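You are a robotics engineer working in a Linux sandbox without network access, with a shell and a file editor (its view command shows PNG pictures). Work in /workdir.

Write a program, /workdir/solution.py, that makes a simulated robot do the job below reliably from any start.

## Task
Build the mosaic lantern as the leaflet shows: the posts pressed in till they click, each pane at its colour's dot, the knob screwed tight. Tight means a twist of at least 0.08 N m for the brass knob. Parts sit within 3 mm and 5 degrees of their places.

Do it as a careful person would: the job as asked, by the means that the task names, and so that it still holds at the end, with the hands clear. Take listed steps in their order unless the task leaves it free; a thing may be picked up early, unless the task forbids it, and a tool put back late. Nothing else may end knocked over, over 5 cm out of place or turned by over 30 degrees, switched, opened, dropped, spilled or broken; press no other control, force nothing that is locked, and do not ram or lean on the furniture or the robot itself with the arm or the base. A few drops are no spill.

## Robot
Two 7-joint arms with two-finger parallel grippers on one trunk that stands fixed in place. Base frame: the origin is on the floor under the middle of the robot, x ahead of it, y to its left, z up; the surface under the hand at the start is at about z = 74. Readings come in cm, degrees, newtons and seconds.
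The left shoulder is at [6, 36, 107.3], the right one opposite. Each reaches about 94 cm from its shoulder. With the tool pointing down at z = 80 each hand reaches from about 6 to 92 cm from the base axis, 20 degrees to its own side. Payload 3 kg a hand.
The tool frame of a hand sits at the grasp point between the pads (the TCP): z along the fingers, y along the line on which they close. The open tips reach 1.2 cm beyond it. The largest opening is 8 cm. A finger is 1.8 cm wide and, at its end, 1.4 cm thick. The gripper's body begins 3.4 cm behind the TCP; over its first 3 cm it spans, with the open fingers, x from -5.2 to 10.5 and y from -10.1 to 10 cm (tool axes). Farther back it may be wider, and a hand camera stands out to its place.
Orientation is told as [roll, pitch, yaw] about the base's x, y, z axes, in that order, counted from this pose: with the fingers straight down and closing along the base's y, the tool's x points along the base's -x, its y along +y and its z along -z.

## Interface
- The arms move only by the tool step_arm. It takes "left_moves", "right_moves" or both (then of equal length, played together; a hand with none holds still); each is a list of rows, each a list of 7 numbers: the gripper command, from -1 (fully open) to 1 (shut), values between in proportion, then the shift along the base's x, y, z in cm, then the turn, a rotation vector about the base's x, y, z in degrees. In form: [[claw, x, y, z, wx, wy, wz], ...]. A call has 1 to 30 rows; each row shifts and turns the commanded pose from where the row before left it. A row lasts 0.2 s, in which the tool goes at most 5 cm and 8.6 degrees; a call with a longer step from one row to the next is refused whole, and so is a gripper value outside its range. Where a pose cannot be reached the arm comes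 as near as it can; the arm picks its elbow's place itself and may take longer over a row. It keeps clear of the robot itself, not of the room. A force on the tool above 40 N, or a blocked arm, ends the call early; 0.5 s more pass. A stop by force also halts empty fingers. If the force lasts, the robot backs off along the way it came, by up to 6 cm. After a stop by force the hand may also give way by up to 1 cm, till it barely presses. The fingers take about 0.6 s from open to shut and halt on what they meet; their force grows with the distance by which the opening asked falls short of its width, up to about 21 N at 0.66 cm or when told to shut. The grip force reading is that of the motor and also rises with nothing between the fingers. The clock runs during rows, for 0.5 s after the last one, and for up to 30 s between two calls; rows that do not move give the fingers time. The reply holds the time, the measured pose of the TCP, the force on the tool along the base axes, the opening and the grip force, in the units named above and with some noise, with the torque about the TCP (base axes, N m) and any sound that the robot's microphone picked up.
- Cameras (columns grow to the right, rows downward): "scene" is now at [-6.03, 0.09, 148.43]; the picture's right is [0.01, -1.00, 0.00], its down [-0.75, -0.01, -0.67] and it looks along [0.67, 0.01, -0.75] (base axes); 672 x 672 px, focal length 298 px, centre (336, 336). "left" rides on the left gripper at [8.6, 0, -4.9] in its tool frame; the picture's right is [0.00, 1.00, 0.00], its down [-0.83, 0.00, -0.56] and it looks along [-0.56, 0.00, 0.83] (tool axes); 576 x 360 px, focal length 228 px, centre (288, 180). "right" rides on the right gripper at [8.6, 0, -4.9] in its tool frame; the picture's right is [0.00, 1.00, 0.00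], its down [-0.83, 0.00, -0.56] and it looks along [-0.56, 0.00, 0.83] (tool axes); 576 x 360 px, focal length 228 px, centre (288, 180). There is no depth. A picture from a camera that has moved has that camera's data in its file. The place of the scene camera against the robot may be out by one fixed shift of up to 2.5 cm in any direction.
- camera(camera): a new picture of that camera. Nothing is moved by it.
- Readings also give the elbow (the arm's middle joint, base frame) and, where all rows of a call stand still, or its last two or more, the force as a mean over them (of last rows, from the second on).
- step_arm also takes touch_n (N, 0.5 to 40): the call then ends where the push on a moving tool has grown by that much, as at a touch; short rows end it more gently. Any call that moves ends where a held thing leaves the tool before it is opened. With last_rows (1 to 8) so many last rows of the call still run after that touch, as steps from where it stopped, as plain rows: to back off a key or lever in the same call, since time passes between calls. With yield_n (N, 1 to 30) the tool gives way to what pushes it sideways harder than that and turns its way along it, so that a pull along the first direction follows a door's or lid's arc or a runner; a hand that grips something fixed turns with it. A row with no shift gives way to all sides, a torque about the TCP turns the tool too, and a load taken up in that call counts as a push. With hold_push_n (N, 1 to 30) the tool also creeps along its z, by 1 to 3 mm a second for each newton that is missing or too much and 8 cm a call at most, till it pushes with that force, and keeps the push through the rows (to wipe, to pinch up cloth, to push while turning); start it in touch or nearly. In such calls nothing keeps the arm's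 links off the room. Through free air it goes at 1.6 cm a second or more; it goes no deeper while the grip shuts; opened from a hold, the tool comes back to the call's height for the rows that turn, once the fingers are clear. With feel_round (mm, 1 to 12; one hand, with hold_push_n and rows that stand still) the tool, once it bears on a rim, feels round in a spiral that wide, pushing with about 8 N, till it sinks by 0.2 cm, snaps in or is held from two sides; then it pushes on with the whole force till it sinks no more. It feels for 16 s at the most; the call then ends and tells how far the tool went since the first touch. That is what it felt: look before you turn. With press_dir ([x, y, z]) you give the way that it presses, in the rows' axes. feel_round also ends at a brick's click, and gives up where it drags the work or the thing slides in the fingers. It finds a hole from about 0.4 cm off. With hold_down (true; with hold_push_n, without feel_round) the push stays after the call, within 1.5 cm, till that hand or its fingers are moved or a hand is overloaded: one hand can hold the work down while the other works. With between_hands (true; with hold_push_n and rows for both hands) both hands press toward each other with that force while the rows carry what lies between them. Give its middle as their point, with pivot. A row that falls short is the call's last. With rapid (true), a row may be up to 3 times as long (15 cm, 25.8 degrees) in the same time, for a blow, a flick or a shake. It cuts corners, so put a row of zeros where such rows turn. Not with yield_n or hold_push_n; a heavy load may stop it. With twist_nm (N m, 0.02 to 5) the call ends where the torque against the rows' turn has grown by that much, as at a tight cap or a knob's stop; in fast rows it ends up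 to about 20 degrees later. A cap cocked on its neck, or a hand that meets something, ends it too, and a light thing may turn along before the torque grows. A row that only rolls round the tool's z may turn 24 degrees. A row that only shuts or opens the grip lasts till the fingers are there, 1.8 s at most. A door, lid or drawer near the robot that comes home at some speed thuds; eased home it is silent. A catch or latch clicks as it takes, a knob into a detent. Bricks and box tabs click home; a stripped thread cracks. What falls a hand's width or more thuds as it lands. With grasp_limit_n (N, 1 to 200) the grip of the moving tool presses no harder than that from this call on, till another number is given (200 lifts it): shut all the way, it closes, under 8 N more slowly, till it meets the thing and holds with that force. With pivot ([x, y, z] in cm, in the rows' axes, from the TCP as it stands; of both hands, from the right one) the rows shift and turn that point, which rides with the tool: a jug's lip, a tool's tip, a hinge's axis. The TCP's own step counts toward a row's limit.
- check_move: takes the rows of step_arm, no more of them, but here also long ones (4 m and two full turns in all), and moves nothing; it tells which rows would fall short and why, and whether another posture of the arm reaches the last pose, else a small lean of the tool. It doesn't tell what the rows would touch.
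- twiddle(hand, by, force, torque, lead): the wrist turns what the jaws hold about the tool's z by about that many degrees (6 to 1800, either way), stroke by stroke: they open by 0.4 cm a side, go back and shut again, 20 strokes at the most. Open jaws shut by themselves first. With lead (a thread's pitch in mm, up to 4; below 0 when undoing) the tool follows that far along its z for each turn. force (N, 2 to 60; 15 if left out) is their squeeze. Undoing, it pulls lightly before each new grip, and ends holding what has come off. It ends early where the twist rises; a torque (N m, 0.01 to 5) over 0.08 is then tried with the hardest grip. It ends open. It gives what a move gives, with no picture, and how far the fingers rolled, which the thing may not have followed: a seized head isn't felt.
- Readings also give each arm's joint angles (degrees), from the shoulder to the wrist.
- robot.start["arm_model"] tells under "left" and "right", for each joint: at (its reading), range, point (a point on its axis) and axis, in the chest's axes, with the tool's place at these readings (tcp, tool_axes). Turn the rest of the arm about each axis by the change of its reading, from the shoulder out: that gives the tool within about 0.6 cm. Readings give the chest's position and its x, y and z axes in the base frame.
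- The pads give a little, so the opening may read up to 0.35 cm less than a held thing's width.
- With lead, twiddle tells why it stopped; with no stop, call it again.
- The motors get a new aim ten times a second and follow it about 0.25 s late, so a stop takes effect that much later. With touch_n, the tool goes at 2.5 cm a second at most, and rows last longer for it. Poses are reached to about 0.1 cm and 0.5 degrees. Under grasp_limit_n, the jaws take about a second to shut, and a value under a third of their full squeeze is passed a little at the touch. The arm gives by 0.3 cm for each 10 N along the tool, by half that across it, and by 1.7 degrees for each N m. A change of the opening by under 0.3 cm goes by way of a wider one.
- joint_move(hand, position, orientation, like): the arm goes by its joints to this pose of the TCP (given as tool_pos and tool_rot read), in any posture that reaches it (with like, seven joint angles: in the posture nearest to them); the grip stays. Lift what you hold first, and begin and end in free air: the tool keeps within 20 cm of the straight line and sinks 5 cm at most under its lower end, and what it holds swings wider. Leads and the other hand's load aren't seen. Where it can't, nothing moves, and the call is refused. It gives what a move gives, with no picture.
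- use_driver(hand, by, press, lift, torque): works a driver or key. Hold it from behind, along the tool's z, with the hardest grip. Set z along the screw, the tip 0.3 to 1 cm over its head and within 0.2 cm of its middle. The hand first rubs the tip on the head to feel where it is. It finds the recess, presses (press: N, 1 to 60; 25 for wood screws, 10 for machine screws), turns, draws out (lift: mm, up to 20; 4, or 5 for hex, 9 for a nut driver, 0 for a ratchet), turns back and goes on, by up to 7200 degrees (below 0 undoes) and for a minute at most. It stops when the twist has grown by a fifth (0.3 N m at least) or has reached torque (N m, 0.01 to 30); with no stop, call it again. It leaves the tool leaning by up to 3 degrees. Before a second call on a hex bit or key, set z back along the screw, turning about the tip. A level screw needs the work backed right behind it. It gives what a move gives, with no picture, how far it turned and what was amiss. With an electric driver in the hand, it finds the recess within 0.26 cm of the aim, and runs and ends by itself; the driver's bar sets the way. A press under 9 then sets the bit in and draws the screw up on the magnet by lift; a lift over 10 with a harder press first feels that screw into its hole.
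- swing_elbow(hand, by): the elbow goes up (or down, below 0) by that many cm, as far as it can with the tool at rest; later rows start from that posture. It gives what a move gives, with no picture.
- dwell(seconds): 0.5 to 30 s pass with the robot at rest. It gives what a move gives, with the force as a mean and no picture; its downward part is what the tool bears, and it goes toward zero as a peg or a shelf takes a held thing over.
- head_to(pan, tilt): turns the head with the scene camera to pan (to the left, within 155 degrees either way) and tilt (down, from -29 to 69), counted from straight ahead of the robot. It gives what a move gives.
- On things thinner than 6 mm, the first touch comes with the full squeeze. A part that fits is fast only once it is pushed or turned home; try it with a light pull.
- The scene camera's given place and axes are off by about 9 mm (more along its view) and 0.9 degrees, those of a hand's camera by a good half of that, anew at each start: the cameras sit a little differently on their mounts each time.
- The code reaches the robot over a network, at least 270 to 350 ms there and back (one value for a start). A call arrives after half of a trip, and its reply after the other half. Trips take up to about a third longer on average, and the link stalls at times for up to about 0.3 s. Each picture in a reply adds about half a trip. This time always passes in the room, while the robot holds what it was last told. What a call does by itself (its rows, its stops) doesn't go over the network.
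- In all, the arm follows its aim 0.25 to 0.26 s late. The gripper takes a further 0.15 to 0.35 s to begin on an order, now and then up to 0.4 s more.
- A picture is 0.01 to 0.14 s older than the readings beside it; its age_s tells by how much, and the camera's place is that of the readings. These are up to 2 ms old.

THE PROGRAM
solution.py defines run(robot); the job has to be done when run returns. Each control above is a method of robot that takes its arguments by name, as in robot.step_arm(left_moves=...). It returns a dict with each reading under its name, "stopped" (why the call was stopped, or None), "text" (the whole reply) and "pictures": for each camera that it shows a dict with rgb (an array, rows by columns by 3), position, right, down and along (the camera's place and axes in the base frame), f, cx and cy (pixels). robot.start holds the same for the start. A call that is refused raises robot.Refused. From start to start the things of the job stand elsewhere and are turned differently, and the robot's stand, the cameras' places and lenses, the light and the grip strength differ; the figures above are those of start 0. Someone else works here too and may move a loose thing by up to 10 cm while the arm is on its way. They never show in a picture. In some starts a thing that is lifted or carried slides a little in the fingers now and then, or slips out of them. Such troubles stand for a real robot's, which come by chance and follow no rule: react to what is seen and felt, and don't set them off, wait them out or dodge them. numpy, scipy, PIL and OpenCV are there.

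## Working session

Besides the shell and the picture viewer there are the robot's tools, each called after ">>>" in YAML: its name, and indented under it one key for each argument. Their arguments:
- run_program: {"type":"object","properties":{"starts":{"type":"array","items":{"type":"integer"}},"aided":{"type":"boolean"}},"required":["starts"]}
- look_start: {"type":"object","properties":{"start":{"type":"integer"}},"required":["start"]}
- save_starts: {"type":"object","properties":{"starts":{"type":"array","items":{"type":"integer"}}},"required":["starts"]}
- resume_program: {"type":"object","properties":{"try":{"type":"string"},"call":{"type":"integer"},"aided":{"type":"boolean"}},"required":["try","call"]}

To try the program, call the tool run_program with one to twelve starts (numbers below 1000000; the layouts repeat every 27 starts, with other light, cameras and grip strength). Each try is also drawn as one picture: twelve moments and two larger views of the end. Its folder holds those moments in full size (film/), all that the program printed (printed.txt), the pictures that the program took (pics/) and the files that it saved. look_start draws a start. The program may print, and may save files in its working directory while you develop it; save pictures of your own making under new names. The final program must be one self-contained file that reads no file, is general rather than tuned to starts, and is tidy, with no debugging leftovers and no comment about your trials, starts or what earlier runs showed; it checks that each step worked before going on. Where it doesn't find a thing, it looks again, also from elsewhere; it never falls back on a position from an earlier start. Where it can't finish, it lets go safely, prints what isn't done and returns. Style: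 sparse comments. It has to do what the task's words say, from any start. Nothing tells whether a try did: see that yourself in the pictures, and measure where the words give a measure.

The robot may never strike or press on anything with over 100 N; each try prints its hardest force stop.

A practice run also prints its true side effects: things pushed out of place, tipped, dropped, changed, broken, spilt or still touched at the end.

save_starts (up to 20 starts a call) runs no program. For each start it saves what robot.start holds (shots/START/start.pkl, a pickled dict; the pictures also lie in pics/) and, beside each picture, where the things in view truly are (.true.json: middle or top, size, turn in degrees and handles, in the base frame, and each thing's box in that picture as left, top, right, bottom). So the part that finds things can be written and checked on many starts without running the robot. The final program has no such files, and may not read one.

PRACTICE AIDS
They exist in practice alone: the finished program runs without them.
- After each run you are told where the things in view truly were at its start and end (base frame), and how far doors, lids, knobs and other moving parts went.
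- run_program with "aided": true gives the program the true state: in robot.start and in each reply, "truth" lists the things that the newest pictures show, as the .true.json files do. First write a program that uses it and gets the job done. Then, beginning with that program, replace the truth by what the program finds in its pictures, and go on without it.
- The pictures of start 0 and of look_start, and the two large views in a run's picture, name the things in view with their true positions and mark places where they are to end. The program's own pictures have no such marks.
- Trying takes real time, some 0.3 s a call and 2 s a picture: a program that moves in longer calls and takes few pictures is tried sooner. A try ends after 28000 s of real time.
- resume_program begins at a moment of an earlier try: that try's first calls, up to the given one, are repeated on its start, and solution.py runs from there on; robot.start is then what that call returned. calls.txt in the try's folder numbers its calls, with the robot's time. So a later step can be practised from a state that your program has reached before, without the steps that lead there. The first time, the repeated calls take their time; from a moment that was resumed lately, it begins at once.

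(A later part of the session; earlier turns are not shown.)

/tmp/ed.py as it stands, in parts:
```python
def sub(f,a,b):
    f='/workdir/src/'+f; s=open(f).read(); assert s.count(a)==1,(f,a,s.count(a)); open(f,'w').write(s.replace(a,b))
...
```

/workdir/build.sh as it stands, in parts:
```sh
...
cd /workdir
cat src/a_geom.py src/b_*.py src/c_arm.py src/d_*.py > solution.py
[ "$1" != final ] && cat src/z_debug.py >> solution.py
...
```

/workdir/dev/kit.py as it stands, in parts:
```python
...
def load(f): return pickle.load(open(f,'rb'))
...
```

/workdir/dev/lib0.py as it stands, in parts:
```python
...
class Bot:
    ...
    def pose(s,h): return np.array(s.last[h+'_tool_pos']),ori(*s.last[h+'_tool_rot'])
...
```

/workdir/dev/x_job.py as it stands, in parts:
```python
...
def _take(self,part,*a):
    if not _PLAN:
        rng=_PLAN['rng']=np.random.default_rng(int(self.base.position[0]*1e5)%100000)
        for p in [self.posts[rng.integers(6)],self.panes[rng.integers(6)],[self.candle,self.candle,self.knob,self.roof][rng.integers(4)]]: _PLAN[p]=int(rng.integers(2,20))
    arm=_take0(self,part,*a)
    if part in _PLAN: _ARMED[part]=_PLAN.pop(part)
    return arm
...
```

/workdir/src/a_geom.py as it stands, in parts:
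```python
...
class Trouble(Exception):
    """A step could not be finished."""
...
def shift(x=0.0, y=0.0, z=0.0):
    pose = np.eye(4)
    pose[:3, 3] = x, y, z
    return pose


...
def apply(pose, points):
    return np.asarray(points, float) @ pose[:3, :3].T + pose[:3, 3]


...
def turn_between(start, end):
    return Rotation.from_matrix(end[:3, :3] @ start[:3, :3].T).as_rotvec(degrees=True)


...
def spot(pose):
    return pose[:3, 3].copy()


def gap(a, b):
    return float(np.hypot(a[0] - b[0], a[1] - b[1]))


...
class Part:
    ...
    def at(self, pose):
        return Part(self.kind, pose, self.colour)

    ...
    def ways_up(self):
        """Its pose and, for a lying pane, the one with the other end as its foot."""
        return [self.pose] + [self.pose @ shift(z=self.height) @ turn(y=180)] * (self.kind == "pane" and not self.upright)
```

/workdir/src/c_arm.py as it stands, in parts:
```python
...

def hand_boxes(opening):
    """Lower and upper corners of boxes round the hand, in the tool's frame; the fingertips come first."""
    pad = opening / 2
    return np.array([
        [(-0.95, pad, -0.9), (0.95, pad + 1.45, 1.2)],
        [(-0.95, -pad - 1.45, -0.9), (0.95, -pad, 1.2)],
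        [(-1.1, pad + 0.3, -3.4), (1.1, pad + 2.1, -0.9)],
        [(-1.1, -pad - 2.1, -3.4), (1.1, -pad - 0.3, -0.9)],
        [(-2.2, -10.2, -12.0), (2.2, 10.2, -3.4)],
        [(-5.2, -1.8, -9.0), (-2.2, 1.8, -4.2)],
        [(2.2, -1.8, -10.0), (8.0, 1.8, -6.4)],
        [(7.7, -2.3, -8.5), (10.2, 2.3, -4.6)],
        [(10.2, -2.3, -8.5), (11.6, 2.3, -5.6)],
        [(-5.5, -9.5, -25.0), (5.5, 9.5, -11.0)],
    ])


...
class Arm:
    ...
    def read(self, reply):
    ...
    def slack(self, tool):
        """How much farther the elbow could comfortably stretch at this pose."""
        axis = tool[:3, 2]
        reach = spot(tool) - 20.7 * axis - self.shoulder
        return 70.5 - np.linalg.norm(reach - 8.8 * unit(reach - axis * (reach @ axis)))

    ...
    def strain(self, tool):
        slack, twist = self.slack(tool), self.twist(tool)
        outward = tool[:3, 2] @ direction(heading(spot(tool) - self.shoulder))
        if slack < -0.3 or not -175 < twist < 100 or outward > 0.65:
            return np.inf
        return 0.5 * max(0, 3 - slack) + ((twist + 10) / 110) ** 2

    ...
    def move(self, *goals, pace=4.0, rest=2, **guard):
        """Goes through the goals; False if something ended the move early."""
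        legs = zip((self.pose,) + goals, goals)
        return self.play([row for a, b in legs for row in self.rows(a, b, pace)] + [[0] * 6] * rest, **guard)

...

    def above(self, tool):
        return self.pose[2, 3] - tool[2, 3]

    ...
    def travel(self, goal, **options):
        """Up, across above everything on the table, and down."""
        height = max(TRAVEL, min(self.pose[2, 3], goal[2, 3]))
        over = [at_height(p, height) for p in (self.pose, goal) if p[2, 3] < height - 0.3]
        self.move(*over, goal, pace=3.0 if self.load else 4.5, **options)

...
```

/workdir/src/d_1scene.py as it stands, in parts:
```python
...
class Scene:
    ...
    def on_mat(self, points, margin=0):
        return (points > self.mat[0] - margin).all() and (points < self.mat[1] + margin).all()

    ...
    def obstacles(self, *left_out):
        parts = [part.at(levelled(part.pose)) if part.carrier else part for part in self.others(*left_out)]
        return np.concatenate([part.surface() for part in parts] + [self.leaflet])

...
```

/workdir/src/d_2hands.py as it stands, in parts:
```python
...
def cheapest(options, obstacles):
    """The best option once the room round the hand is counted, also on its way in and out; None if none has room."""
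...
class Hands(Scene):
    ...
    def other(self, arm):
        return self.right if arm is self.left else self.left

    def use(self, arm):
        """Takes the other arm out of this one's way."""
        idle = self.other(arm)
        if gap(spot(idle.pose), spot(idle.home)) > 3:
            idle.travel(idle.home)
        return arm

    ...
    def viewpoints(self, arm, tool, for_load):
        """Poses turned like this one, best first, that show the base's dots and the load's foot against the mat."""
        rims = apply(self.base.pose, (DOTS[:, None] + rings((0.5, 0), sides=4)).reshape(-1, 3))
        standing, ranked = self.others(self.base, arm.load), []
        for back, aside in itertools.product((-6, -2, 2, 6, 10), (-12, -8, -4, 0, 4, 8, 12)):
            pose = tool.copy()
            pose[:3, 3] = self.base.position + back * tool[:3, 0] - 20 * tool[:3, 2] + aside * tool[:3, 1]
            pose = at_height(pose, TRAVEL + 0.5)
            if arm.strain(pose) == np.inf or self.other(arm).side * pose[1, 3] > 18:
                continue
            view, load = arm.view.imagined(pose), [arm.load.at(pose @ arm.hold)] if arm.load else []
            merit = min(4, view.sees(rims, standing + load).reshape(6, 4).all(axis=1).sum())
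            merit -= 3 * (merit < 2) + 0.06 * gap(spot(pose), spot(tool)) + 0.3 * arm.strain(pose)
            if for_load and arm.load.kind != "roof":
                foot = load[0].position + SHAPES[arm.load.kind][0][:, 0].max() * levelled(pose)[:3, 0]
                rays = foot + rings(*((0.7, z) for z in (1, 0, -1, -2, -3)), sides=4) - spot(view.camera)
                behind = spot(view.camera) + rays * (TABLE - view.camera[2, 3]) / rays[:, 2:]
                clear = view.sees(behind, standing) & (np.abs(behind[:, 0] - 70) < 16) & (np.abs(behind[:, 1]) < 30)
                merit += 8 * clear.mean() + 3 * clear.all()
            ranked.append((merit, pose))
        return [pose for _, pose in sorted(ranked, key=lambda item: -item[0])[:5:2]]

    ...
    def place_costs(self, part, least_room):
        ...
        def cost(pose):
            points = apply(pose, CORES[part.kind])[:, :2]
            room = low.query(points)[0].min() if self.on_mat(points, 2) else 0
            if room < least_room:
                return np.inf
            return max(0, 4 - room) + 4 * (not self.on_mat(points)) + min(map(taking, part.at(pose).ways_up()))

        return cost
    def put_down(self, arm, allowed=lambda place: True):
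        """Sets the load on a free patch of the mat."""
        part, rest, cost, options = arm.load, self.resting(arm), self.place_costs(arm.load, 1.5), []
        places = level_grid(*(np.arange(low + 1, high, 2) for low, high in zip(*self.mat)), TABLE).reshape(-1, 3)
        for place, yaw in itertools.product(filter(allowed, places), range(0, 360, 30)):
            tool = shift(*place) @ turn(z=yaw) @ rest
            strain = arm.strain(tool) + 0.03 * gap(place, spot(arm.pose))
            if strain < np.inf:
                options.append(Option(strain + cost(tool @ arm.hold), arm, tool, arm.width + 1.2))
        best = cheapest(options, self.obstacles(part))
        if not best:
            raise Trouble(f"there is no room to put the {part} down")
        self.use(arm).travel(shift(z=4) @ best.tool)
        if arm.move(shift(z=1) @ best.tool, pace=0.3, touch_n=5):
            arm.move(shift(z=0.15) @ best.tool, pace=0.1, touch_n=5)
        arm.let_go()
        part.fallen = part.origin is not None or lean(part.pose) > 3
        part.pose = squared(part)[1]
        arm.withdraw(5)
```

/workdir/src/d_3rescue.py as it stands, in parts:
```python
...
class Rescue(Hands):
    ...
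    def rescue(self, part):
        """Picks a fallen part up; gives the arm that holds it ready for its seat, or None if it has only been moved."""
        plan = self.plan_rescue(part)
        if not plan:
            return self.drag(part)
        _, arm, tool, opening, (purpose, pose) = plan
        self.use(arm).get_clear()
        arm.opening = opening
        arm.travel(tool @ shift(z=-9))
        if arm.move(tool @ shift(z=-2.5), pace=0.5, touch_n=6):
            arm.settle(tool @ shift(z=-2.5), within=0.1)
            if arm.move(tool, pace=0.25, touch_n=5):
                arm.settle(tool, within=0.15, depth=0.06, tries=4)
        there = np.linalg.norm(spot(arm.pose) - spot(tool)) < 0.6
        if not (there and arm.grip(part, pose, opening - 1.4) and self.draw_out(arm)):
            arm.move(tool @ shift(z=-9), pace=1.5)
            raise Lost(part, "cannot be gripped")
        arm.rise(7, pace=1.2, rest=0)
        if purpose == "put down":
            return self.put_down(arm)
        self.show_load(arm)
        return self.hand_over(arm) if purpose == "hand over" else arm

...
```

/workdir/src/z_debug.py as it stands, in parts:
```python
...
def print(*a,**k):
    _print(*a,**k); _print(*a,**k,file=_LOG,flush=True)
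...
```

```bash
cd /workdir; cat > /tmp/e.py <<'E'
exec(open('/workdir/dev/ed.py').read())
sub('c_arm.py','''        if slack < -0.3 or not -175 < twist < 100 or outward > 0.65:
''','''        across = (-self.side * apply(tool, [(0, 0, 0), (0, 0, -WRIST)])[:, 1]).max()  # toward the other arm
        if slack < -0.3 or not -175 < twist < 100 or outward > 0.65 or across > 19:
''')
sub('c_arm.py','reach = spot(tool) - 20.7 * axis - self.shoulder','reach = spot(tool) - WRIST * axis - self.shoulder')
sub('c_arm.py','''def hand_boxes(opening):''','''WRIST = 20.7  # behind the TCP


def hand_boxes(opening):''')
sub('c_arm.py','''    def above(self, tool):''','''    def is_at(self, tool):
        return np.linalg.norm(spot(self.pose - tool)) < 0.6 and np.linalg.norm(turn_between(self.pose, tool)) < 4

    def above(self, tool):''')
sub('d_2hands.py',"if arm.strain(pose) == np.inf or self.other(arm).side * pose[1, 3] > 18:","if arm.strain(pose) == np.inf:")
sub('d_2hands.py','''            return max(0, 4 - room) + 4 * (not self.on_mat(points)) + min(map(taking, part.at(pose).ways_up()))
''','''            brink = 4 * (not self.on_mat(points)) + 0.4 * max(0, self.mat[0][0] + 7 - points[:, 0].min())
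            return max(0, 4 - room) + brink + min(map(taking, part.at(pose).ways_up()))
''')
sub('d_2hands.py','''        best = cheapest(options, self.obstacles(part))
        if not best:
            raise Trouble(f"there is no room to put the {part} down")
        self.use(arm).travel(shift(z=4) @ best.tool)
        if arm.move''','''        while True:
            best = cheapest(options, self.obstacles(part))
            if not best:
                raise Trouble(f"there is no room to put the {part} down")
            self.use(arm).travel(shift(z=4) @ best.tool)
            if arm.is_at(shift(z=4) @ best.tool):
                break
            options = [option for option in options if gap(spot(option.tool), spot(best.tool)) > 8]
        if arm.move''')
sub('d_3rescue.py','''        if arm.move(tool @ shift(z=-2.5), pace=0.5, touch_n=6):''','''        if arm.is_at(tool @ shift(z=-9)) and arm.move(tool @ shift(z=-2.5), pace=0.5, touch_n=6):''')
sub('d_3rescue.py','''        there = np.linalg.norm(spot(arm.pose) - spot(tool)) < 0.6
        if not (there and arm.grip''','''        if not (arm.is_at(tool) and arm.grip''')
E
python /tmp/e.py; python - <<'E'
import json,glob,numpy as np
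R={}
for s in range(27):
    T={}
    for f in glob.glob(f'/workdir/shots/{s}/pics/000_*.true.json'):
        for t in json.load(open(f))['things']: T[(t['name'],tuple(t['centre']))]=t
    for (n,c),t in T.items(): R.setdefault(n.split(' mosaic')[-1],[]).append(c)
for n,c in R.items():
    c=np.array(c)
    if len(c)>8: print(n,len(c),c.min(0)[:2],c.max(0)[:2])
E
python dev/res.py runs/038_start53/v086_circle.pkl
```

```text
lantern base 27 [ 66.  -10.1] [78.4  8.7]
pillar candle 27 [ 55.3 -31.8] [69.4 16.9]
lantern roof 27 [ 70.4 -29.9] [ 84.9 -11.3]
 pane 162 [77.3  6.9] [86.4 39. ]
brass knob 27 [ 56.  -34.7] [72.4 -2.7]
brass post 162 [57.4  1.8] [76.5 36.7]
1886 solution.py
438 908.1 s camera
```

>>> resume_program:
  try: "038_start53"
  call: 438
  aided: true

```text
start 53: the program ran to its end; ended at 1297 s after 88 calls; force stops 0; side effects: none; picture: runs/040_start53/film.png
truly, at the start (base frame, cm): lantern base middle [76.4, -5.5, 74.9], turned -93.0 degrees; pillar candle middle [59.2, -9.9, 77.3], turned -79.0 degrees; lantern roof middle [77.4, -28.7, 77.2], turned -103.0 degrees; yellow mosaic pane middle [82.9, 21.3, 79.4], turned 0.0 degrees; green mosaic pane middle [82.9, 24.9, 79.4], turned 0.0 degrees; purple mosaic pane middle [82.9, 17.7, 79.4], turned 0.0 degrees; yellow mosaic pane middle [82.9, 10.5, 79.4], turned 0.0 degrees; green mosaic pane middle [82.9, 6.9, 79.4], turned 0.0 degrees; purple mosaic pane middle [82.9, 14.1, 79.4], turned 0.0 degrees; brass knob middle [59.5, -26.9, 75.3], turned 142.0 degrees; brass post middle [60.9, 15.2, 79.8], turned -68.0 degrees; brass post middle [62.8, 10.6, 79.8], turned -68.0 degrees; brass post middle [64.6, 5.9, 79.8], turned -68.0 degrees; brass post middle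 [65.6, 17.1, 79.8], turned -68.0 degrees; brass post middle [67.4, 12.4, 79.8], turned -68.0 degrees; brass post middle [69.3, 7.8, 79.8], turned -68.0 degrees
truly, at the end (base frame, cm): lantern base middle [61.5, -6.5, 74.9], turned -93.0 degrees; lantern roof middle [61.5, -6.6, 87.4], turned -92.0 degrees; yellow mosaic pane middle [63.9, -11.2, 79.6], turned 27.0 degrees; purple mosaic pane middle [58.7, -10.9, 79.6], turned -32.0 degrees; yellow mosaic pane middle [59.1, -1.9, 79.6], turned 27.0 degrees; green mosaic pane middle [56.4, -6.3, 79.6], turned -93.0 degrees; brass knob middle [61.5, -6.6, 91.2], turned -10.0 degrees; brass post middle [66.6, -9.8, 79.9], turned -72.0 degrees; brass post middle [61.3, -12.5, 79.9], turned -63.0 degrees; brass post middle [56.2, -9.3, 79.9], turned -62.0 degrees; brass post middle [56.5, -3.3, 79.9], turned -64.0 degrees; fan rotor middle [64.9, 46.7, 75.0], turned -90.0 degrees; fan motor middle [61.4, 57.6, 75.7], turned -90.0 degrees; lithium cell middle [68.9, -50.2, 75.9], turned -90.0 degrees; lithium cell middle [68.9, -54.4, 75.9], turned 90.0 degrees; cell holder middle [68.9, -54.4, 74.7], turned -90.0 degrees
   located 955.4 knob [59.  10.2 75.4] lean 165 in None
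   plan knob 19.9 left put down slant 35 at [-0.2  0.3  0.4]
   located 1025.6 knob [63.9 23.8 75.2] lean 90 in None
   plan knob 5.4 left put down slant 20 at [-0.4 -0.   1.7]
   located 1099.0 knob [65.7 26.7 75.4] lean 0 in None
1297.1 []
```

```bash
cd /workdir; cat > /tmp/e.py <<'E'
exec(open('/workdir/dev/ed.py').read())
sub('c_arm.py','across > 19','across > 22')
sub('d_2hands.py',"            if arm.strain(pose) == np.inf:","            if arm.strain(pose) == np.inf or self.other(arm).side * pose[1, 3] > 18:")
E
python /tmp/e.py; sed -i 's/\[self.candle,self.candle,self.knob,self.roof\]\[rng.integers(4)\]\]: _PLAN\[p\]=int(rng.integers(2,20))/[self.candle,self.roof][rng.integers(2)],self.knob]: _PLAN[p]=int(rng.integers(2,10 if p is self.knob else 20))/' dev/x_job.py; tail -7 dev/x_job.py; ./build.sh debug dev/x_job.py
```

```text
    if not _PLAN:
        rng=_PLAN['rng']=np.random.default_rng(int(self.base.position[0]*1e5)%100000)
        for p in [self.posts[rng.integers(6)],self.panes[rng.integers(6)],[self.candle,self.roof][rng.integers(2)],self.knob]: _PLAN[p]=int(rng.integers(2,10 if p is self.knob else 20))
    arm=_take0(self,part,*a)
    if part in _PLAN: _ARMED[part]=_PLAN.pop(part)
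    return arm
Hands.take=_take
1899 solution.py
```

>>> run_program:
  starts: [56,57,58,59,60,61,62,63]
  aided: true

```text
start 56: the program ran to its end; ended at 1158 s after 472 calls; force stops 0; side effects: none; picture: runs/041_start56/film.png
truly, at the start (base frame, cm): lantern base middle [75.9, 0.8, 74.9], turned -91.0 degrees; pillar candle middle [58.8, -12.2, 77.3], turned 75.0 degrees; lantern roof middle [74.3, -25.9, 77.2], turned -50.0 degrees; yellow mosaic pane middle [82.9, 28.4, 79.4], turned 0.0 degrees; green mosaic pane middle [82.9, 32.0, 79.4], turned 0.0 degrees; purple mosaic pane middle [82.9, 24.8, 79.4], turned 0.0 degrees; yellow mosaic pane middle [82.9, 17.6, 79.4], turned 0.0 degrees; green mosaic pane middle [82.9, 14.0, 79.4], turned 0.0 degrees; purple mosaic pane middle [82.9, 21.2, 79.4], turned 0.0 degrees; brass knob middle [60.7, -19.2, 75.3], turned 28.0 degrees; brass post middle [62.2, 29.2, 79.8], turned -83.0 degrees; brass post middle [62.8, 24.3, 79.8], turned -83.0 degrees; brass post middle [63.4, 19.3, 79.8], turned -83.0 degrees; brass post middle [67.1, 29.9, 79.8], turned -83.0 degrees; brass post middle [67.8, 24.9, 79.8], turned -83.0 degrees; brass post middle [68.4, 20.0, 79.8], turned -83.0 degrees
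truly, at the end (base frame, cm): lantern base middle [68.3, 3.3, 74.9], turned -89.0 degrees; pillar candle middle [68.4, 3.4, 77.9], turned 68.0 degrees; lantern roof middle [74.3, -25.9, 77.2], turned -50.0 degrees; yellow mosaic pane middle [71.0, -1.2, 79.6], turned 31.0 degrees; green mosaic pane middle [73.6, 3.5, 79.6], turned -89.0 degrees; purple mosaic pane middle [92.5, 27.5, 74.2], turned -2.0 degrees; yellow mosaic pane middle [65.6, 7.8, 79.6], turned 31.0 degrees; green mosaic pane middle [63.1, 3.2, 79.6], turned -89.0 degrees; purple mosaic pane middle [70.8, 7.9, 79.6], turned -29.0 degrees; brass knob middle [60.7, -19.2, 75.3], turned 28.0 degrees; brass post middle [73.6, 0.4, 79.9], turned -74.0 degrees; brass post middle [73.5, 6.4, 79.9], turned -88.0 degrees; brass post middle [68.4, -2.7, 79.9], turned -111.0 degrees; brass post middle [68.2, 9.3, 79.9], turned -75.0 degrees; brass post middle [63.2, 0.3, 79.9], turned -90.0 degrees; brass post middle [63.1, 6.3, 79.9], turned -88.0 degrees
   DROP 96.6 candle row 8 at [76.  1. 83.]
Trouble: the candle slipped out of the fingers
   located 125.6 candle [75.9  0.7 77.2] lean 0 in None
   DROP 284.9 post row 3 at [63. 19. 98.]
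Trouble: the post slipped out of the fingers
   located 330.8 post [63.4 19.3 79.9] lean 0 in holder
   DROP 678.0 purple pane row 2 at [83. 25. 95.]
Trouble: the purple pane slipped out of the fingers
   located 731.5 purple pane [92.5 27.5 74.2] lean 90 in None
   located 814.1 purple pane [92.5 27.5 74.2] lean 90 in None
   plan purple pane None
Trouble: no hand can get at the fallen purple pane
   located 850.3 purple pane [92.5 27.5 74.2] lean 90 in None
   plan purple pane None
Trouble: no hand can get at the fallen purple pane
   located 887.5 purple pane [92.5 27.5 74.2] lean 90 in None
   plan purple pane None
Trouble: no hand can get at the fallen purple pane
   located 923.0 purple pane [92.5 27.5 74.2] lean 90 in None
   plan purple pane None
Trouble: no hand can get at the fallen purple pane
   located 957.7 purple pane [92.5 27.5 74.2] lean 90 in None
   plan purple pane None
Trouble: no hand can get at the fallen purple pane
   located 993.2 purple pane [92.5 27.5 74.2] lean 90 in None
   plan purple pane None
Trouble: no hand can get at the fallen purple pane
   located 1029.4 purple pane [92.5 27.5 74.2] lean 90 in None
   plan purple pane None
Trouble: no hand can get at the fallen purple pane
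   located 1063.9 purple pane [92.5 27.5 74.2] lean 90 in None
   plan purple pane None
Trouble: no hand can get at the fallen purple pane
   located 1099.6 purple pane [92.5 27.5 74.2] lean 90 in None
   plan purple pane None
Trouble: no hand can get at the fallen purple pane
   located 1136.0 purple pane [92.5 27.5 74.2] lean 90 in None
   plan purple pane None
Trouble: no hand can get at the fallen purple pane
Not fitted: purple pane, roof, knob

start 57: the program ran to its end; ended at 772 s after 317 calls; force stops 0; side effects: none; picture: runs/041_start57/film.png
truly, at the start (base frame, cm): lantern base middle [76.0, -3.2, 74.9], turned -83.0 degrees; pillar candle middle [56.3, -11.3, 77.3], turned 122.0 degrees; lantern roof middle [78.9, -22.8, 77.2], turned -123.0 degrees; yellow mosaic pane middle [82.9, 28.4, 79.4], turned 0.0 degrees; green mosaic pane middle [82.9, 32.0, 79.4], turned 0.0 degrees; purple mosaic pane middle [82.9, 24.8, 79.4], turned 0.0 degrees; yellow mosaic pane middle [82.9, 17.6, 79.4], turned 0.0 degrees; green mosaic pane middle [82.9, 14.0, 79.4], turned 0.0 degrees; purple mosaic pane middle [82.9, 21.2, 79.4], turned 0.0 degrees; brass knob middle [59.4, -22.6, 75.3], turned 88.0 degrees; brass post middle [65.0, 30.5, 79.8], turned -64.0 degrees; brass post middle [67.2, 26.0, 79.8], turned -64.0 degrees; brass post middle [69.3, 21.5, 79.8], turned -64.0 degrees; brass post middle [69.5, 32.6, 79.8], turned -64.0 degrees; brass post middle [71.7, 28.1, 79.8], turned -64.0 degrees; brass post middle [73.8, 23.6, 79.8], turned -64.0 degrees
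truly, at the end (base frame, cm): lantern base middle [68.3, 3.3, 74.9], turned -83.0 degrees; pillar candle middle [68.2, 3.3, 77.9], turned 144.0 degrees; lantern roof middle [78.9, -22.8, 77.2], turned -123.0 degrees; yellow mosaic pane middle [82.9, 28.4, 79.4], turned 0.0 degrees; green mosaic pane middle [82.9, 32.0, 79.4], turned 0.0 degrees; purple mosaic pane middle [82.9, 24.8, 79.4], turned 0.0 degrees; yellow mosaic pane middle [82.9, 17.6, 79.4], turned 0.0 degrees; green mosaic pane middle [82.9, 14.0, 79.4], turned 0.0 degrees; purple mosaic pane middle [82.9, 21.2, 79.4], turned 0.0 degrees; brass knob middle [59.4, -22.6, 75.3], turned 88.0 degrees; brass post middle [73.8, 0.9, 79.9], turned -83.0 degrees; brass post middle [69.0, -2.7, 79.9], turned -68.0 degrees; brass post middle [63.5, -0.3, 79.9], turned -98.0 degrees; brass post middle [73.1, 6.9, 79.9], turned -83.0 degrees; brass post middle [71.3, 4.1, 76.3], turned -168.0 degrees; brass post middle [67.5, 9.2, 79.9], turned -68.0 degrees
   DROP 89.4 candle row 11 at [67. -5. 98.]
Trouble: the candle slipped out of the fingers
   located 113.6 candle [67.2 -4.3 76.5] lean 0 in None
   search 149.6 base True [78.6  2.  74. ] ERR [-0.04  0.01  0.  ] tilt 0.0/0
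Trouble: the candle cannot be brought to its place
   DROP 396.2 post row 13 at [68.  8. 98.]
Trouble: the post slipped out of the fingers
   located 420.7 post [71.3  4.1 76.4] lean 90 in None
   located 480.3 post [71.3  4.1 76.4] lean 90 in None
   plan post None
Trouble: no hand can get at the fallen post
   located 509.7 post [71.3  4.1 76.4] lean 90 in None
   plan post None
Trouble: no hand can get at the fallen post
   located 540.9 post [71.3  4.1 76.4] lean 90 in None
   plan post None
Trouble: no hand can get at the fallen post
   located 571.3 post [71.3  4.1 76.4] lean 90 in None
   plan post None
Trouble: no hand can get at the fallen post
   located 600.9 post [71.3  4.1 76.4] lean 90 in None
   plan post None
Trouble: no hand can get at the fallen post
   located 631.1 post [71.3  4.1 76.4] lean 90 in None
   plan post None
Trouble: no hand can get at the fallen post
   located 662.6 post [71.3  4.1 76.4] lean 90 in None
   plan post None
Trouble: no hand can get at the fallen post
   located 692.8 post [71.3  4.1 76.4] lean 90 in None
   plan post None
Trouble: no hand can get at the fallen post
   located 722.6 post [71.3  4.1 76.4] lean 90 in None
   plan post None
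Trouble: no hand can get at the fallen post
   located 753.4 post [71.3  4.1 76.4] lean 90 in None
   plan post None
Trouble: no hand can get at the fallen post
Not fitted: post, green pane, yellow pane, purple pane, purple pane, yellow pane, green pane, roof, knob

start 58: the program ran to its end; ended at 1431 s after 553 calls; force stops 0; side effects: none; picture: runs/041_start58/film.png
truly, at the start (base frame, cm): lantern base middle [76.9, 2.0, 74.9], turned -75.0 degrees; pillar candle middle [63.0, -9.1, 77.3], turned 34.0 degrees; lantern roof middle [73.2, -26.1, 77.2], turned -145.0 degrees; yellow mosaic pane middle [82.9, 28.4, 79.4], turned 0.0 degrees; green mosaic pane middle [82.9, 32.0, 79.4], turned 0.0 degrees; purple mosaic pane middle [82.9, 24.8, 79.4], turned 0.0 degrees; yellow mosaic pane middle [82.9, 17.6, 79.4], turned 0.0 degrees; green mosaic pane middle [82.9, 14.0, 79.4], turned 0.0 degrees; purple mosaic pane middle [82.9, 21.2, 79.4], turned 0.0 degrees; brass knob middle [67.8, -14.0, 75.3], turned -126.0 degrees; brass post middle [64.8, 30.5, 79.8], turned -92.0 degrees; brass post middle [64.6, 25.5, 79.8], turned -92.0 degrees; brass post middle [64.4, 20.5, 79.8], turned -92.0 degrees; brass post middle [69.8, 30.3, 79.8], turned -92.0 degrees; brass post middle [69.6, 25.3, 79.8], turned -92.0 degrees; brass post middle [69.4, 20.3, 79.8], turned -92.0 degrees
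truly, at the end (base frame, cm): lantern base middle [68.5, 3.2, 74.9], turned -76.0 degrees; pillar candle middle [68.5, 3.1, 77.9], turned -66.0 degrees; lantern roof middle [68.5, 3.2, 87.4], turned -135.0 degrees; yellow mosaic pane middle [72.1, -0.6, 79.6], turned 43.0 degrees; green mosaic pane middle [73.6, 4.4, 79.6], turned -76.0 degrees; purple mosaic pane middle [67.0, -1.8, 79.6], turned -17.0 degrees; yellow mosaic pane middle [64.9, 6.9, 79.6], turned 44.0 degrees; green mosaic pane middle [63.5, 2.0, 79.6], turned -76.0 degrees; purple mosaic pane middle [70.0, 8.1, 79.6], turned -17.0 degrees; brass knob middle [68.5, 3.2, 91.2], turned 103.0 degrees; brass post middle [74.3, 1.5, 79.9], turned -91.0 degrees; brass post middle [70.0, -2.7, 79.9], turned -76.0 degrees; brass post middle [72.9, 7.3, 79.9], turned -106.0 degrees; brass post middle [64.2, -1.0, 79.9], turned -51.0 degrees; brass post middle [67.1, 9.0, 79.9], turned -91.0 degrees; brass post middle [62.8, 4.9, 79.9], turned -107.0 degrees
   DROP 93.0 candle row 1 at [71. -2. 98.]
Trouble: the candle slipped out of the fingers
   located 148.6 candle [63.9  0.9 75.9] lean 90 in None
   plan candle 3.0 left put down slant 30 at [-0.   0.   3.5]
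   DROP 376.5 post row 6 at [67. 22. 98.]
Trouble: the post slipped out of the fingers
   located 400.0 post [66.3 16.1 75.7] lean 104 in None
   plan post 7.9 left hand over slant 24 at [-1.1 -0.   2.2]
   shown 441.5 post q0.57 [2.27 0.03 1.31] ERR [-0.13  0.06 -0.38] tilt 0.3/0
   DROP 810.9 purple pane row 2 at [83. 21. 95.]
Trouble: the purple pane slipped out of the fingers
   located 833.0 purple pane [76.2 21.4 77.2] lean 77 in None
   plan purple pane 4.6 left hand over slant 13 at [-0.  0.  2.]
   shown 884.3 purple pane q0.54 [ 2.03  0.1  -0.13] ERR [-0.07  0.12 -0.09] tilt 0.6/180
   DROP 992.9 knob row 2 at [ 68. -14.  89.]
Trouble: the knob slipped out of the fingers
   located 1013.9 knob [70.7 -9.7 75.4] lean 171 in None
   plan knob 19.3 right put down slant 29 at [ 0.3 -0.1  0.8]
   located 1085.9 knob [ 69.7 -12.1  75.2] lean 164 in None
   plan knob 20.6 right put down slant 26 at [0.1 0.  0.8]
Trouble: the knob cannot be gripped
   located 1157.3 knob [ 76.4 -15.8  75.2] lean 90 in None
   plan knob 4.4 right put down slant 30 at [-0.7  0.   2. ]
   located 1226.1 knob [ 63.2 -30.6  75.4] lean 0 in None
The lantern is built.

start 59: the program ran to its end; ended at 1697 s after 708 calls; force stops 0; side effects: none; picture: runs/041_start59/film.png
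truly, at the start (base frame, cm): lantern base middle [76.4, 1.6, 74.9], turned -90.0 degrees; pillar candle middle [58.0, 3.7, 77.3], turned -54.0 degrees; lantern roof middle [75.1, -23.3, 77.2], turned -92.0 degrees; yellow mosaic pane middle [82.9, 28.4, 79.4], turned 0.0 degrees; green mosaic pane middle [82.9, 32.0, 79.4], turned 0.0 degrees; purple mosaic pane middle [82.9, 24.8, 79.4], turned 0.0 degrees; yellow mosaic pane middle [82.9, 17.6, 79.4], turned 0.0 degrees; green mosaic pane middle [82.9, 14.0, 79.4], turned 0.0 degrees; purple mosaic pane middle [82.9, 21.2, 79.4], turned 0.0 degrees; brass knob middle [67.5, -10.9, 75.3], turned 94.0 degrees; brass post middle [63.0, 25.5, 79.8], turned -97.0 degrees; brass post middle [62.4, 20.6, 79.8], turned -97.0 degrees; brass post middle [61.8, 15.6, 79.8], turned -97.0 degrees; brass post middle [67.9, 24.9, 79.8], turned -97.0 degrees; brass post middle [67.3, 20.0, 79.8], turned -97.0 degrees; brass post middle [66.7, 15.0, 79.8], turned -97.0 degrees
truly, at the end (base frame, cm): lantern base middle [61.7, 0.8, 74.9], turned -108.0 degrees; pillar candle middle [61.7, 0.9, 77.9], turned -100.0 degrees; lantern roof middle [83.0, 7.2, 76.9], turned -60.0 degrees; yellow mosaic pane middle [62.9, -4.6, 79.6], turned 12.0 degrees; green mosaic pane middle [66.3, -0.6, 79.6], turned -108.0 degrees; purple mosaic pane middle [65.3, 4.0, 79.6], turned -48.0 degrees; yellow mosaic pane middle [60.6, 5.9, 79.6], turned 12.0 degrees; green mosaic pane middle [56.7, 2.3, 79.6], turned 72.0 degrees; purple mosaic pane middle [57.8, -2.7, 79.6], turned -47.0 degrees; brass knob middle [67.5, -10.9, 75.3], turned 94.0 degrees; brass post middle [65.7, -3.6, 79.9], turned -107.0 degrees; brass post middle [67.5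, 2.1, 79.9], turned -107.0 degrees; brass post middle [59.9, -4.9, 79.9], turned -150.0 degrees; brass post middle [63.5, 6.5, 79.9], turned -108.0 degrees; brass post middle [55.8, -0.5, 79.9], turned -107.0 degrees; brass post middle [57.6, 5.2, 79.9], turned -108.0 degrees
   search 92.0 candle True [56.8 12.4 74. ] ERR [-0.04  0.08  0.  ] tilt 0.0/0
   DROP 245.8 post row 4 at [66. -3. 88.]
Trouble: the post slipped out of the fingers
   located 296.9 post [57.9 -9.7 74.6] lean 90 in None
   plan post 5.4 right hand over slant 0 at [-0.8  0.   2. ]
   shown 335.7 post q0.77 [ 2.04 -0.05  0.84] ERR [-0.05 -0.05 -0.06] tilt 1.5/2
   held 614.6 green pane True q0.93 [-0.    0.11 -2.18] ERR [-0.04  0.08 -0.14] tilt 0.3/0
   DROP 688.5 green pane row 14 at [60.  7. 98.]
Trouble: the green pane slipped out of the fingers
   located 746.6 green pane [57.6 15.3 74.2] lean 90 in None
   plan green pane 16.1 left put down slant 0 at [-0.  -1.1  2. ]
   located 819.6 green pane [70.5 32.4 74.2] lean 90 in None
   plan green pane 4.9 left hand over slant 0 at [ 0.  -1.1  2. ]
   shown 871.1 green pane q0.83 [2.19 0.01 1.09] ERR [ 0.02 -0.07 -0.15] tilt 1.6/179
   DROP 1135.4 roof row 16 at [67.  4. 98.]
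Trouble: the roof slipped out of the fingers
   located 1206.6 roof [87.3 11.4 78.1] lean 149 in None
   plan roof None
   dragged 1252.0 roof [-6.69 -6.02  0.  ]
   located 1267.8 roof [83.1  8.  78. ] lean 142 in None
   plan roof None
   dragged 1306.1 roof [-5.63 -4.16  0.  ]
   located 1324.7 roof [82.2  6.7 78. ] lean 139 in None
   plan roof None
   dragged 1360.0 roof [-4.33 -2.5   0.  ]
   located 1378.9 roof [81.1  6.1 79.4] lean 37 in None
   plan roof 3.3 left put down slant 11 at [-0.   0.   4.9]
Trouble: the roof cannot be gripped
   located 1434.0 roof [82.1  6.7 78. ] lean 139 in None
   plan roof None
   dragged 1470.7 roof [-4.34 -2.47  0.  ]
   located 1489.7 roof [81.   6.2 79.3] lean 39 in None
   plan roof 3.6 left put down slant 9 at [-0.4  0.   5.6]
Trouble: the roof cannot be gripped
   located 1546.3 roof [82.2  6.7 78. ] lean 139 in None
   plan roof None
   dragged 1581.6 roof [-4.34 -2.48  0.  ]
   located 1600.8 roof [81.1  6.2 79.3] lean 39 in None
   plan roof 3.6 left put down slant 9 at [-0.4 -0.   5.6]
Trouble: the roof cannot be gripped
   located 1656.3 roof [82.2  6.7 78. ] lean 139 in None
   plan roof None
   dragged 1690.6 roof [-4.33 -2.5   0.  ]
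Not fitted: roof, knob

start 60: the program ran to its end; ended at 1981 s after 740 calls; force stops 2, the hardest at 40 N; side effects: none; picture: runs/041_start60/film.png
truly, at the start (base frame, cm): lantern base middle [77.1, -10.1, 74.9], turned -97.0 degrees; pillar candle middle [58.0, -16.5, 77.3], turned 155.0 degrees; lantern roof middle [79.4, -25.4, 77.2], turned -90.0 degrees; yellow mosaic pane middle [82.9, 21.3, 79.4], turned 0.0 degrees; green mosaic pane middle [82.9, 24.9, 79.4], turned 0.0 degrees; purple mosaic pane middle [82.9, 17.7, 79.4], turned 0.0 degrees; yellow mosaic pane middle [82.9, 10.5, 79.4], turned 0.0 degrees; green mosaic pane middle [82.9, 6.9, 79.4], turned 0.0 degrees; purple mosaic pane middle [82.9, 14.1, 79.4], turned 0.0 degrees; brass knob middle [56.9, -31.9, 75.3], turned 56.0 degrees; brass post middle [62.9, 12.2, 79.8], turned -95.0 degrees; brass post middle [62.5, 7.2, 79.8], turned -95.0 degrees; brass post middle [62.0, 2.2, 79.8], turned -95.0 degrees; brass post middle [67.9, 11.7, 79.8], turned -95.0 degrees; brass post middle [67.5, 6.7, 79.8], turned -95.0 degrees; brass post middle [67.0, 1.8, 79.8], turned -95.0 degrees
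truly, at the end (base frame, cm): lantern base middle [61.2, -8.5, 74.9], turned -97.0 degrees; pillar candle middle [61.2, -8.5, 77.9], turned 152.0 degrees; lantern roof middle [61.2, -8.5, 87.4], turned -98.0 degrees; yellow mosaic pane middle [63.2, -13.3, 79.6], turned 23.0 degrees; green mosaic pane middle [66.4, -9.2, 79.6], turned -98.0 degrees; purple mosaic pane middle [58.1, -12.6, 79.6], turned -38.0 degrees; yellow mosaic pane middle [59.2, -3.7, 79.6], turned 23.0 degrees; green mosaic pane middle [56.1, -7.9, 79.6], turned -97.0 degrees; purple mosaic pane middle [64.4, -4.4, 79.6], turned -37.0 degrees; brass knob middle [61.2, -8.5, 91.2], turned 66.0 degrees; brass post middle [66.0, -12.2, 79.9], turned 21.0 degrees; brass post middle [60.5, -14.5, 79.9], turned -117.0 degrees; brass post middle [66.8, -6.2, 79.9], turned -128.0 degrees; brass post middle [55.7, -10.8, 79.9], turned -98.0 degrees; brass post middle [62.0, -2.6, 79.9], turned -67.0 degrees; brass post middle [56.5, -4.9, 79.9], turned -128.0 degrees
   search 89.9 candle True [ 61.5 -23.   74. ] ERR [-0.   -0.03  0.  ] tilt 0.0/0
   DROP 179.1 post row 5 at [63.  7. 98.]
Trouble: the post slipped out of the fingers
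   located 232.2 post [66.6  4.6 76.4] lean 90 in None
   plan post 20.8 right put down slant 30 at [-1.   0.   9.9]
   located 308.1 post [ 65.8 -28.4  74.6] lean 90 in None
   plan post 5.1 right hand over slant 0 at [-0.8  0.   2. ]
   shown 348.4 post q0.76 [ 2.05 -0.03  0.75] ERR [ 0.11 -0.05 -0.07] tilt 0.3/0
   search 406.1 holder True [65.   7.1 74. ] 
   search 422.6 holder True [64.9  7.  74. ] 
Trouble: the post is not where it was seen
   located 451.6 post [62.3  6.6 79.8] lean 9 in None
   plan post 1.2 right keep slant 1 at [0. 0. 8.]
   shown 495.2 post q0.78 [-1.26 -0.01  7.92] ERR [ 0.03 -0.06 -0.16] tilt 0.5/0
   DROP 863.3 purple pane row 17 at [ 57. -12.  98.]
Trouble: the purple pane slipped out of the fingers
   located 890.9 purple pane [ 57.1 -10.8  80.7] lean 9 in None
   plan purple pane 19.9 right put down slant 31 at [ 0.   0.7 10.2]
   located 969.7 purple pane [ 63.4 -25.   74.2] lean 90 in None
   plan purple pane 5.2 right hand over slant 0 at [0.  1.1 2. ]
   shown 1015.9 purple pane q0.89 [ 2.06 -0.02  1.19] ERR [0.07 0.04 0.02] tilt 0.4/180
   DROP 1148.7 roof row 15 at [63. -8. 98.]
Trouble: the roof slipped out of the fingers
!!STOP 1217.4 _play<travel<look_at<circle stopped in row 13 (right hand): the force on the tool passed its limit at 40 N (the readings are from after the stop); the commanded pose is now the m
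Trouble: the right arm was stopped on its way
!!STOP 1423.0 _play<travel<look_at<circle stopped in row 14 (right hand): the force on the tool passed its limit at 40 N (the readings are from after the stop); the commanded pose is now the m
Trouble: the right arm was stopped on its way
   located 1561.1 roof [64.1 -5.  85.9] lean 10 in None
   plan roof 2.0 right put down slant 0 at [-0.1  0.   5.3]
   search 1664.9 roof True [ 74.9 -17.9  74. ] ERR [ 0.05 -0.04  0.05] tilt 0.0/0
   DROP 1716.5 knob row 7 at [ 58. -26.  98.]
Trouble: the knob slipped out of the fingers
   located 1766.4 knob [ 57.6 -26.8  75.4] lean 0 in None
The lantern is built.

start 61: the program ran to its end; ended at 2181 s after 982 calls; force stops 0; side effects: none; picture: runs/041_start61/film.png
truly, at the start (base frame, cm): lantern base middle [76.4, -5.4, 74.9], turned -90.0 degrees; pillar candle middle [59.2, -14.6, 77.3], turned 130.0 degrees; lantern roof middle [79.9, -27.4, 77.2], turned -87.0 degrees; yellow mosaic pane middle [82.9, 21.3, 79.4], turned 0.0 degrees; green mosaic pane middle [82.9, 24.9, 79.4], turned 0.0 degrees; purple mosaic pane middle [82.9, 17.7, 79.4], turned 0.0 degrees; yellow mosaic pane middle [82.9, 10.5, 79.4], turned 0.0 degrees; green mosaic pane middle [82.9, 6.9, 79.4], turned 0.0 degrees; purple mosaic pane middle [82.9, 14.1, 79.4], turned 0.0 degrees; brass knob middle [57.3, -31.9, 75.3], turned -56.0 degrees; brass post middle [63.5, 19.1, 79.8], turned -85.0 degrees; brass post middle [63.9, 14.1, 79.8], turned -85.0 degrees; brass post middle [64.3, 9.1, 79.8], turned -85.0 degrees; brass post middle [68.5, 19.5, 79.8], turned -85.0 degrees; brass post middle [68.9, 14.5, 79.8], turned -85.0 degrees; brass post middle [69.3,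 9.5, 79.8], turned -85.0 degrees
truly, at the end (base frame, cm): lantern base middle [64.2, -3.2, 74.9], turned -84.0 degrees; pillar candle middle [64.1, -3.2, 77.9], turned 129.0 degrees; lantern roof middle [64.3, -3.2, 87.4], turned -84.0 degrees; yellow mosaic pane middle [67.2, -7.5, 79.6], turned 36.0 degrees; green mosaic pane middle [69.4, -2.7, 79.6], turned -84.0 degrees; purple mosaic pane middle [62.1, -7.9, 79.6], turned -24.0 degrees; yellow mosaic pane middle [61.1, 1.0, 79.6], turned 36.0 degrees; green mosaic pane middle [59.0, -3.7, 79.6], turned -85.0 degrees; purple mosaic pane middle [66.3, 1.5, 79.6], turned -25.0 degrees; brass knob middle [64.3, -3.2, 91.2], turned -147.0 degrees; brass post middle [69.6, -5.7, 79.9], turned -84.0 degrees; brass post middle [64.8, -9.2, 79.9], turned -83.0 degrees; brass post middle [69.1, 0.3, 79.9], turned -114.0 degrees; brass post middle [59.3, -6.7, 79.9], turned -85.0 degrees; brass post middle [63.6, 2.8, 79.9], turned -99.0 degrees; brass post middle [58.7, -0.7, 79.9], turned -96.0 degrees
   held 351.6 post True q0.59 [-0.   -0.07 -1.37] ERR [ 0.09 -0.01 -0.01] tilt 0.1/2
   DROP 539.6 green pane row 16 at [56.  1. 98.]
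Trouble: the green pane slipped out of the fingers
   located 566.6 green pane [56.8  1.1 78.7] lean 15 in None
   plan green pane 8.1 left keep slant 33 at [-1.  0. 10.]
   shown 614.9 green pane q0.64 [ 3.93 -0.03  9.12] ERR [-0.02  0.03 -0.02] tilt 0.4/0
   DROP 787.3 roof row 14 at [66. -2. 98.]
Trouble: the roof slipped out of the fingers
   located 863.1 roof [68.1 -4.9 85.9] lean 6 in None
   plan roof 2.1 right put down slant 6 at [-0.  -0.   5.3]
   search 950.2 roof True [ 77.4 -16.   74. ] ERR [ 0.   -0.06  0.05] tilt 0.0/0
   DROP 1016.5 knob row 7 at [ 59. -26.  98.]
Trouble: the knob slipped out of the fingers
   located 1067.6 knob [ 58.8 -25.5  75.4] lean 0 in None
   held 1095.7 knob True q0.65 [-0.   -0.04 -1.46] ERR [ 0.09 -0.03  0.08] tilt 0.4/2
!!STOP 1261.0 screw<fit_knob the grip shut on nothing
!!STOP 1263.3 screw<fit_knob the jaws are shut, and hold nothing
Trouble: the knob is not screwed tight
   located 1285.3 knob [64.1 -3.2 91.2] lean 0 in None
Trouble: the knob cannot be gripped
   located 1402.2 knob [64.2 -3.  91.1] lean 0 in None
Trouble: the knob cannot be gripped
   located 1519.8 knob [64.3 -3.2 91.2] lean 0 in None
Trouble: the knob cannot be gripped
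   located 1631.3 knob [64.3 -3.2 91.2] lean 0 in None
Trouble: the knob cannot be gripped
   located 1745.0 knob [64.3 -3.2 91.2] lean 0 in None
Trouble: the knob cannot be gripped
   located 1858.8 knob [64.2 -3.2 91.2] lean 0 in None
Trouble: the knob cannot be gripped
   located 1969.5 knob [64.3 -3.3 91.2] lean 0 in None
Trouble: the knob cannot be gripped
   located 2080.9 knob [64.2 -3.1 91.1] lean 0 in None
Trouble: the knob cannot be gripped
Not fitted: knob

start 62: the program ran to its end; ended at 319 s after 127 calls; force stops 0; side effects: wl candle on the floor; picture: runs/041_start62/film.png
truly, at the start (base frame, cm): lantern base middle [72.9, -8.6, 74.9], turned -93.0 degrees; pillar candle middle [59.5, -27.5, 77.3], turned -118.0 degrees; lantern roof middle [79.4, -25.4, 77.2], turned -90.0 degrees; yellow mosaic pane middle [82.9, 21.3, 79.4], turned 0.0 degrees; green mosaic pane middle [82.9, 24.9, 79.4], turned 0.0 degrees; purple mosaic pane middle [82.9, 17.7, 79.4], turned 0.0 degrees; yellow mosaic pane middle [82.9, 10.5, 79.4], turned 0.0 degrees; green mosaic pane middle [82.9, 6.9, 79.4], turned 0.0 degrees; purple mosaic pane middle [82.9, 14.1, 79.4], turned 0.0 degrees; brass knob middle [60.4, -19.1, 75.3], turned 109.0 degrees; brass post middle [64.5, 23.4, 79.8], turned -87.0 degrees; brass post middle [64.7, 18.4, 79.8], turned -87.0 degrees; brass post middle [64.9, 13.4, 79.8], turned -87.0 degrees; brass post middle [69.5, 23.7, 79.8], turned -87.0 degrees; brass post middle [69.7, 18.7, 79.8], turned -87.0 degrees; brass post middle [69.9, 13.7, 79.8], turned -87.0 degrees
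truly, at the end (base frame, cm): lantern base middle [72.9, -8.6, 74.9], turned -93.0 degrees; pillar candle middle [36.4, -8.9, 3.3], turned -88.0 degrees; lantern roof middle [79.4, -25.4, 77.2], turned -90.0 degrees; yellow mosaic pane middle [82.9, 21.3, 79.4], turned 0.0 degrees; green mosaic pane middle [82.9, 24.9, 79.4], turned 0.0 degrees; purple mosaic pane middle [82.9, 17.7, 79.4], turned 0.0 degrees; yellow mosaic pane middle [82.9, 10.5, 79.4], turned 0.0 degrees; green mosaic pane middle [82.9, 6.9, 79.4], turned 0.0 degrees; purple mosaic pane middle [82.9, 14.1, 79.4], turned 0.0 degrees; brass knob middle [60.4, -19.1, 75.3], turned 109.0 degrees; brass post middle [64.5, 23.4, 79.8], turned -87.0 degrees; brass post middle [64.7, 18.4, 79.8], turned -87.0 degrees; brass post middle [64.9, 13.4, 79.8], turned -87.0 degrees; brass post middle [69.5, 23.7, 79.8], turned -87.0 degrees; brass post middle [69.7, 18.7, 79.8], turned -87.0 degrees; brass post middle [69.9, 13.7, 79.8], turned -87.0 degrees
   DROP 89.5 candle row 11 at [66. -8. 98.]
Trouble: the candle slipped out of the fingers
Trouble: the candle is nowhere on the mat
Not fitted: candle, post, post, post, post, post, post, green pane, yellow pane, purple pane, purple pane, yellow pane, green pane, roof, knob

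start 63: the program ran to its end; ended at 554 s after 245 calls; force stops 0; side effects: none; picture: runs/041_start63/film.png
truly, at the start (base frame, cm): lantern base middle [75.7, -5.1, 74.9], turned -93.0 degrees; pillar candle middle [65.1, -14.5, 77.3], turned 38.0 degrees; lantern roof middle [73.1, -29.9, 77.2], turned -97.0 degrees; yellow mosaic pane middle [82.9, 21.3, 79.4], turned 0.0 degrees; green mosaic pane middle [82.9, 24.9, 79.4], turned 0.0 degrees; purple mosaic pane middle [82.9, 17.7, 79.4], turned 0.0 degrees; yellow mosaic pane middle [82.9, 10.5, 79.4], turned 0.0 degrees; green mosaic pane middle [82.9, 6.9, 79.4], turned 0.0 degrees; purple mosaic pane middle [82.9, 14.1, 79.4], turned 0.0 degrees; brass knob middle [60.9, -11.0, 75.3], turned 155.0 degrees; brass post middle [63.7, 18.5, 79.8], turned -85.0 degrees; brass post middle [64.1, 13.5, 79.8], turned -85.0 degrees; brass post middle [64.5, 8.6, 79.8], turned -85.0 degrees; brass post middle [68.7, 18.9, 79.8], turned -85.0 degrees; brass post middle [69.1, 13.9, 79.8], turned -85.0 degrees; brass post middle [69.5, 9.0, 79.8], turned -85.0 degrees
truly, at the end (base frame, cm): lantern base middle [63.7, -3.4, 74.9], turned -96.0 degrees; pillar candle middle [63.7, -3.5, 77.9], turned 49.0 degrees; lantern roof middle [73.1, -29.9, 77.2], turned -97.0 degrees; yellow mosaic pane middle [82.9, 21.3, 79.4], turned 0.0 degrees; green mosaic pane middle [82.9, 24.9, 79.4], turned 0.0 degrees; purple mosaic pane middle [82.9, 17.7, 79.4], turned 0.0 degrees; yellow mosaic pane middle [82.9, 10.5, 79.4], turned 0.0 degrees; green mosaic pane middle [82.9, 6.9, 79.4], turned 0.0 degrees; purple mosaic pane middle [82.9, 14.1, 79.4], turned 0.0 degrees; brass knob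 middle [63.5, -20.3, 75.3], turned 158.0 degrees; brass post middle [68.5, -7.0, 79.9], turned -81.0 degrees; brass post middle [69.1, -1.0, 79.9], turned -95.0 degrees; brass post middle [68.7, 18.9, 79.8], turned -86.0 degrees; brass post middle [69.1, 14.0, 79.8], turned -86.0 degrees; brass post middle [69.5, 9.0, 79.8], turned -86.0 degrees; fan rotor middle [64.9, 46.7, 75.0], turned -90.0 degrees
   DROP 129.0 knob row 2 at [ 61. -11.  89.]
Trouble: the knob slipped out of the fingers
   located 151.3 knob [ 61.  -10.4  75.4] lean 0 in None
   DROP 325.4 post row 8 at [63. -5. 98.]
Trouble: the post slipped out of the fingers
Trouble: the post is nowhere on the mat
Not fitted: post, post, post, post, green pane, yellow pane, purple pane, purple pane, yellow pane, green pane, roof, knob
```

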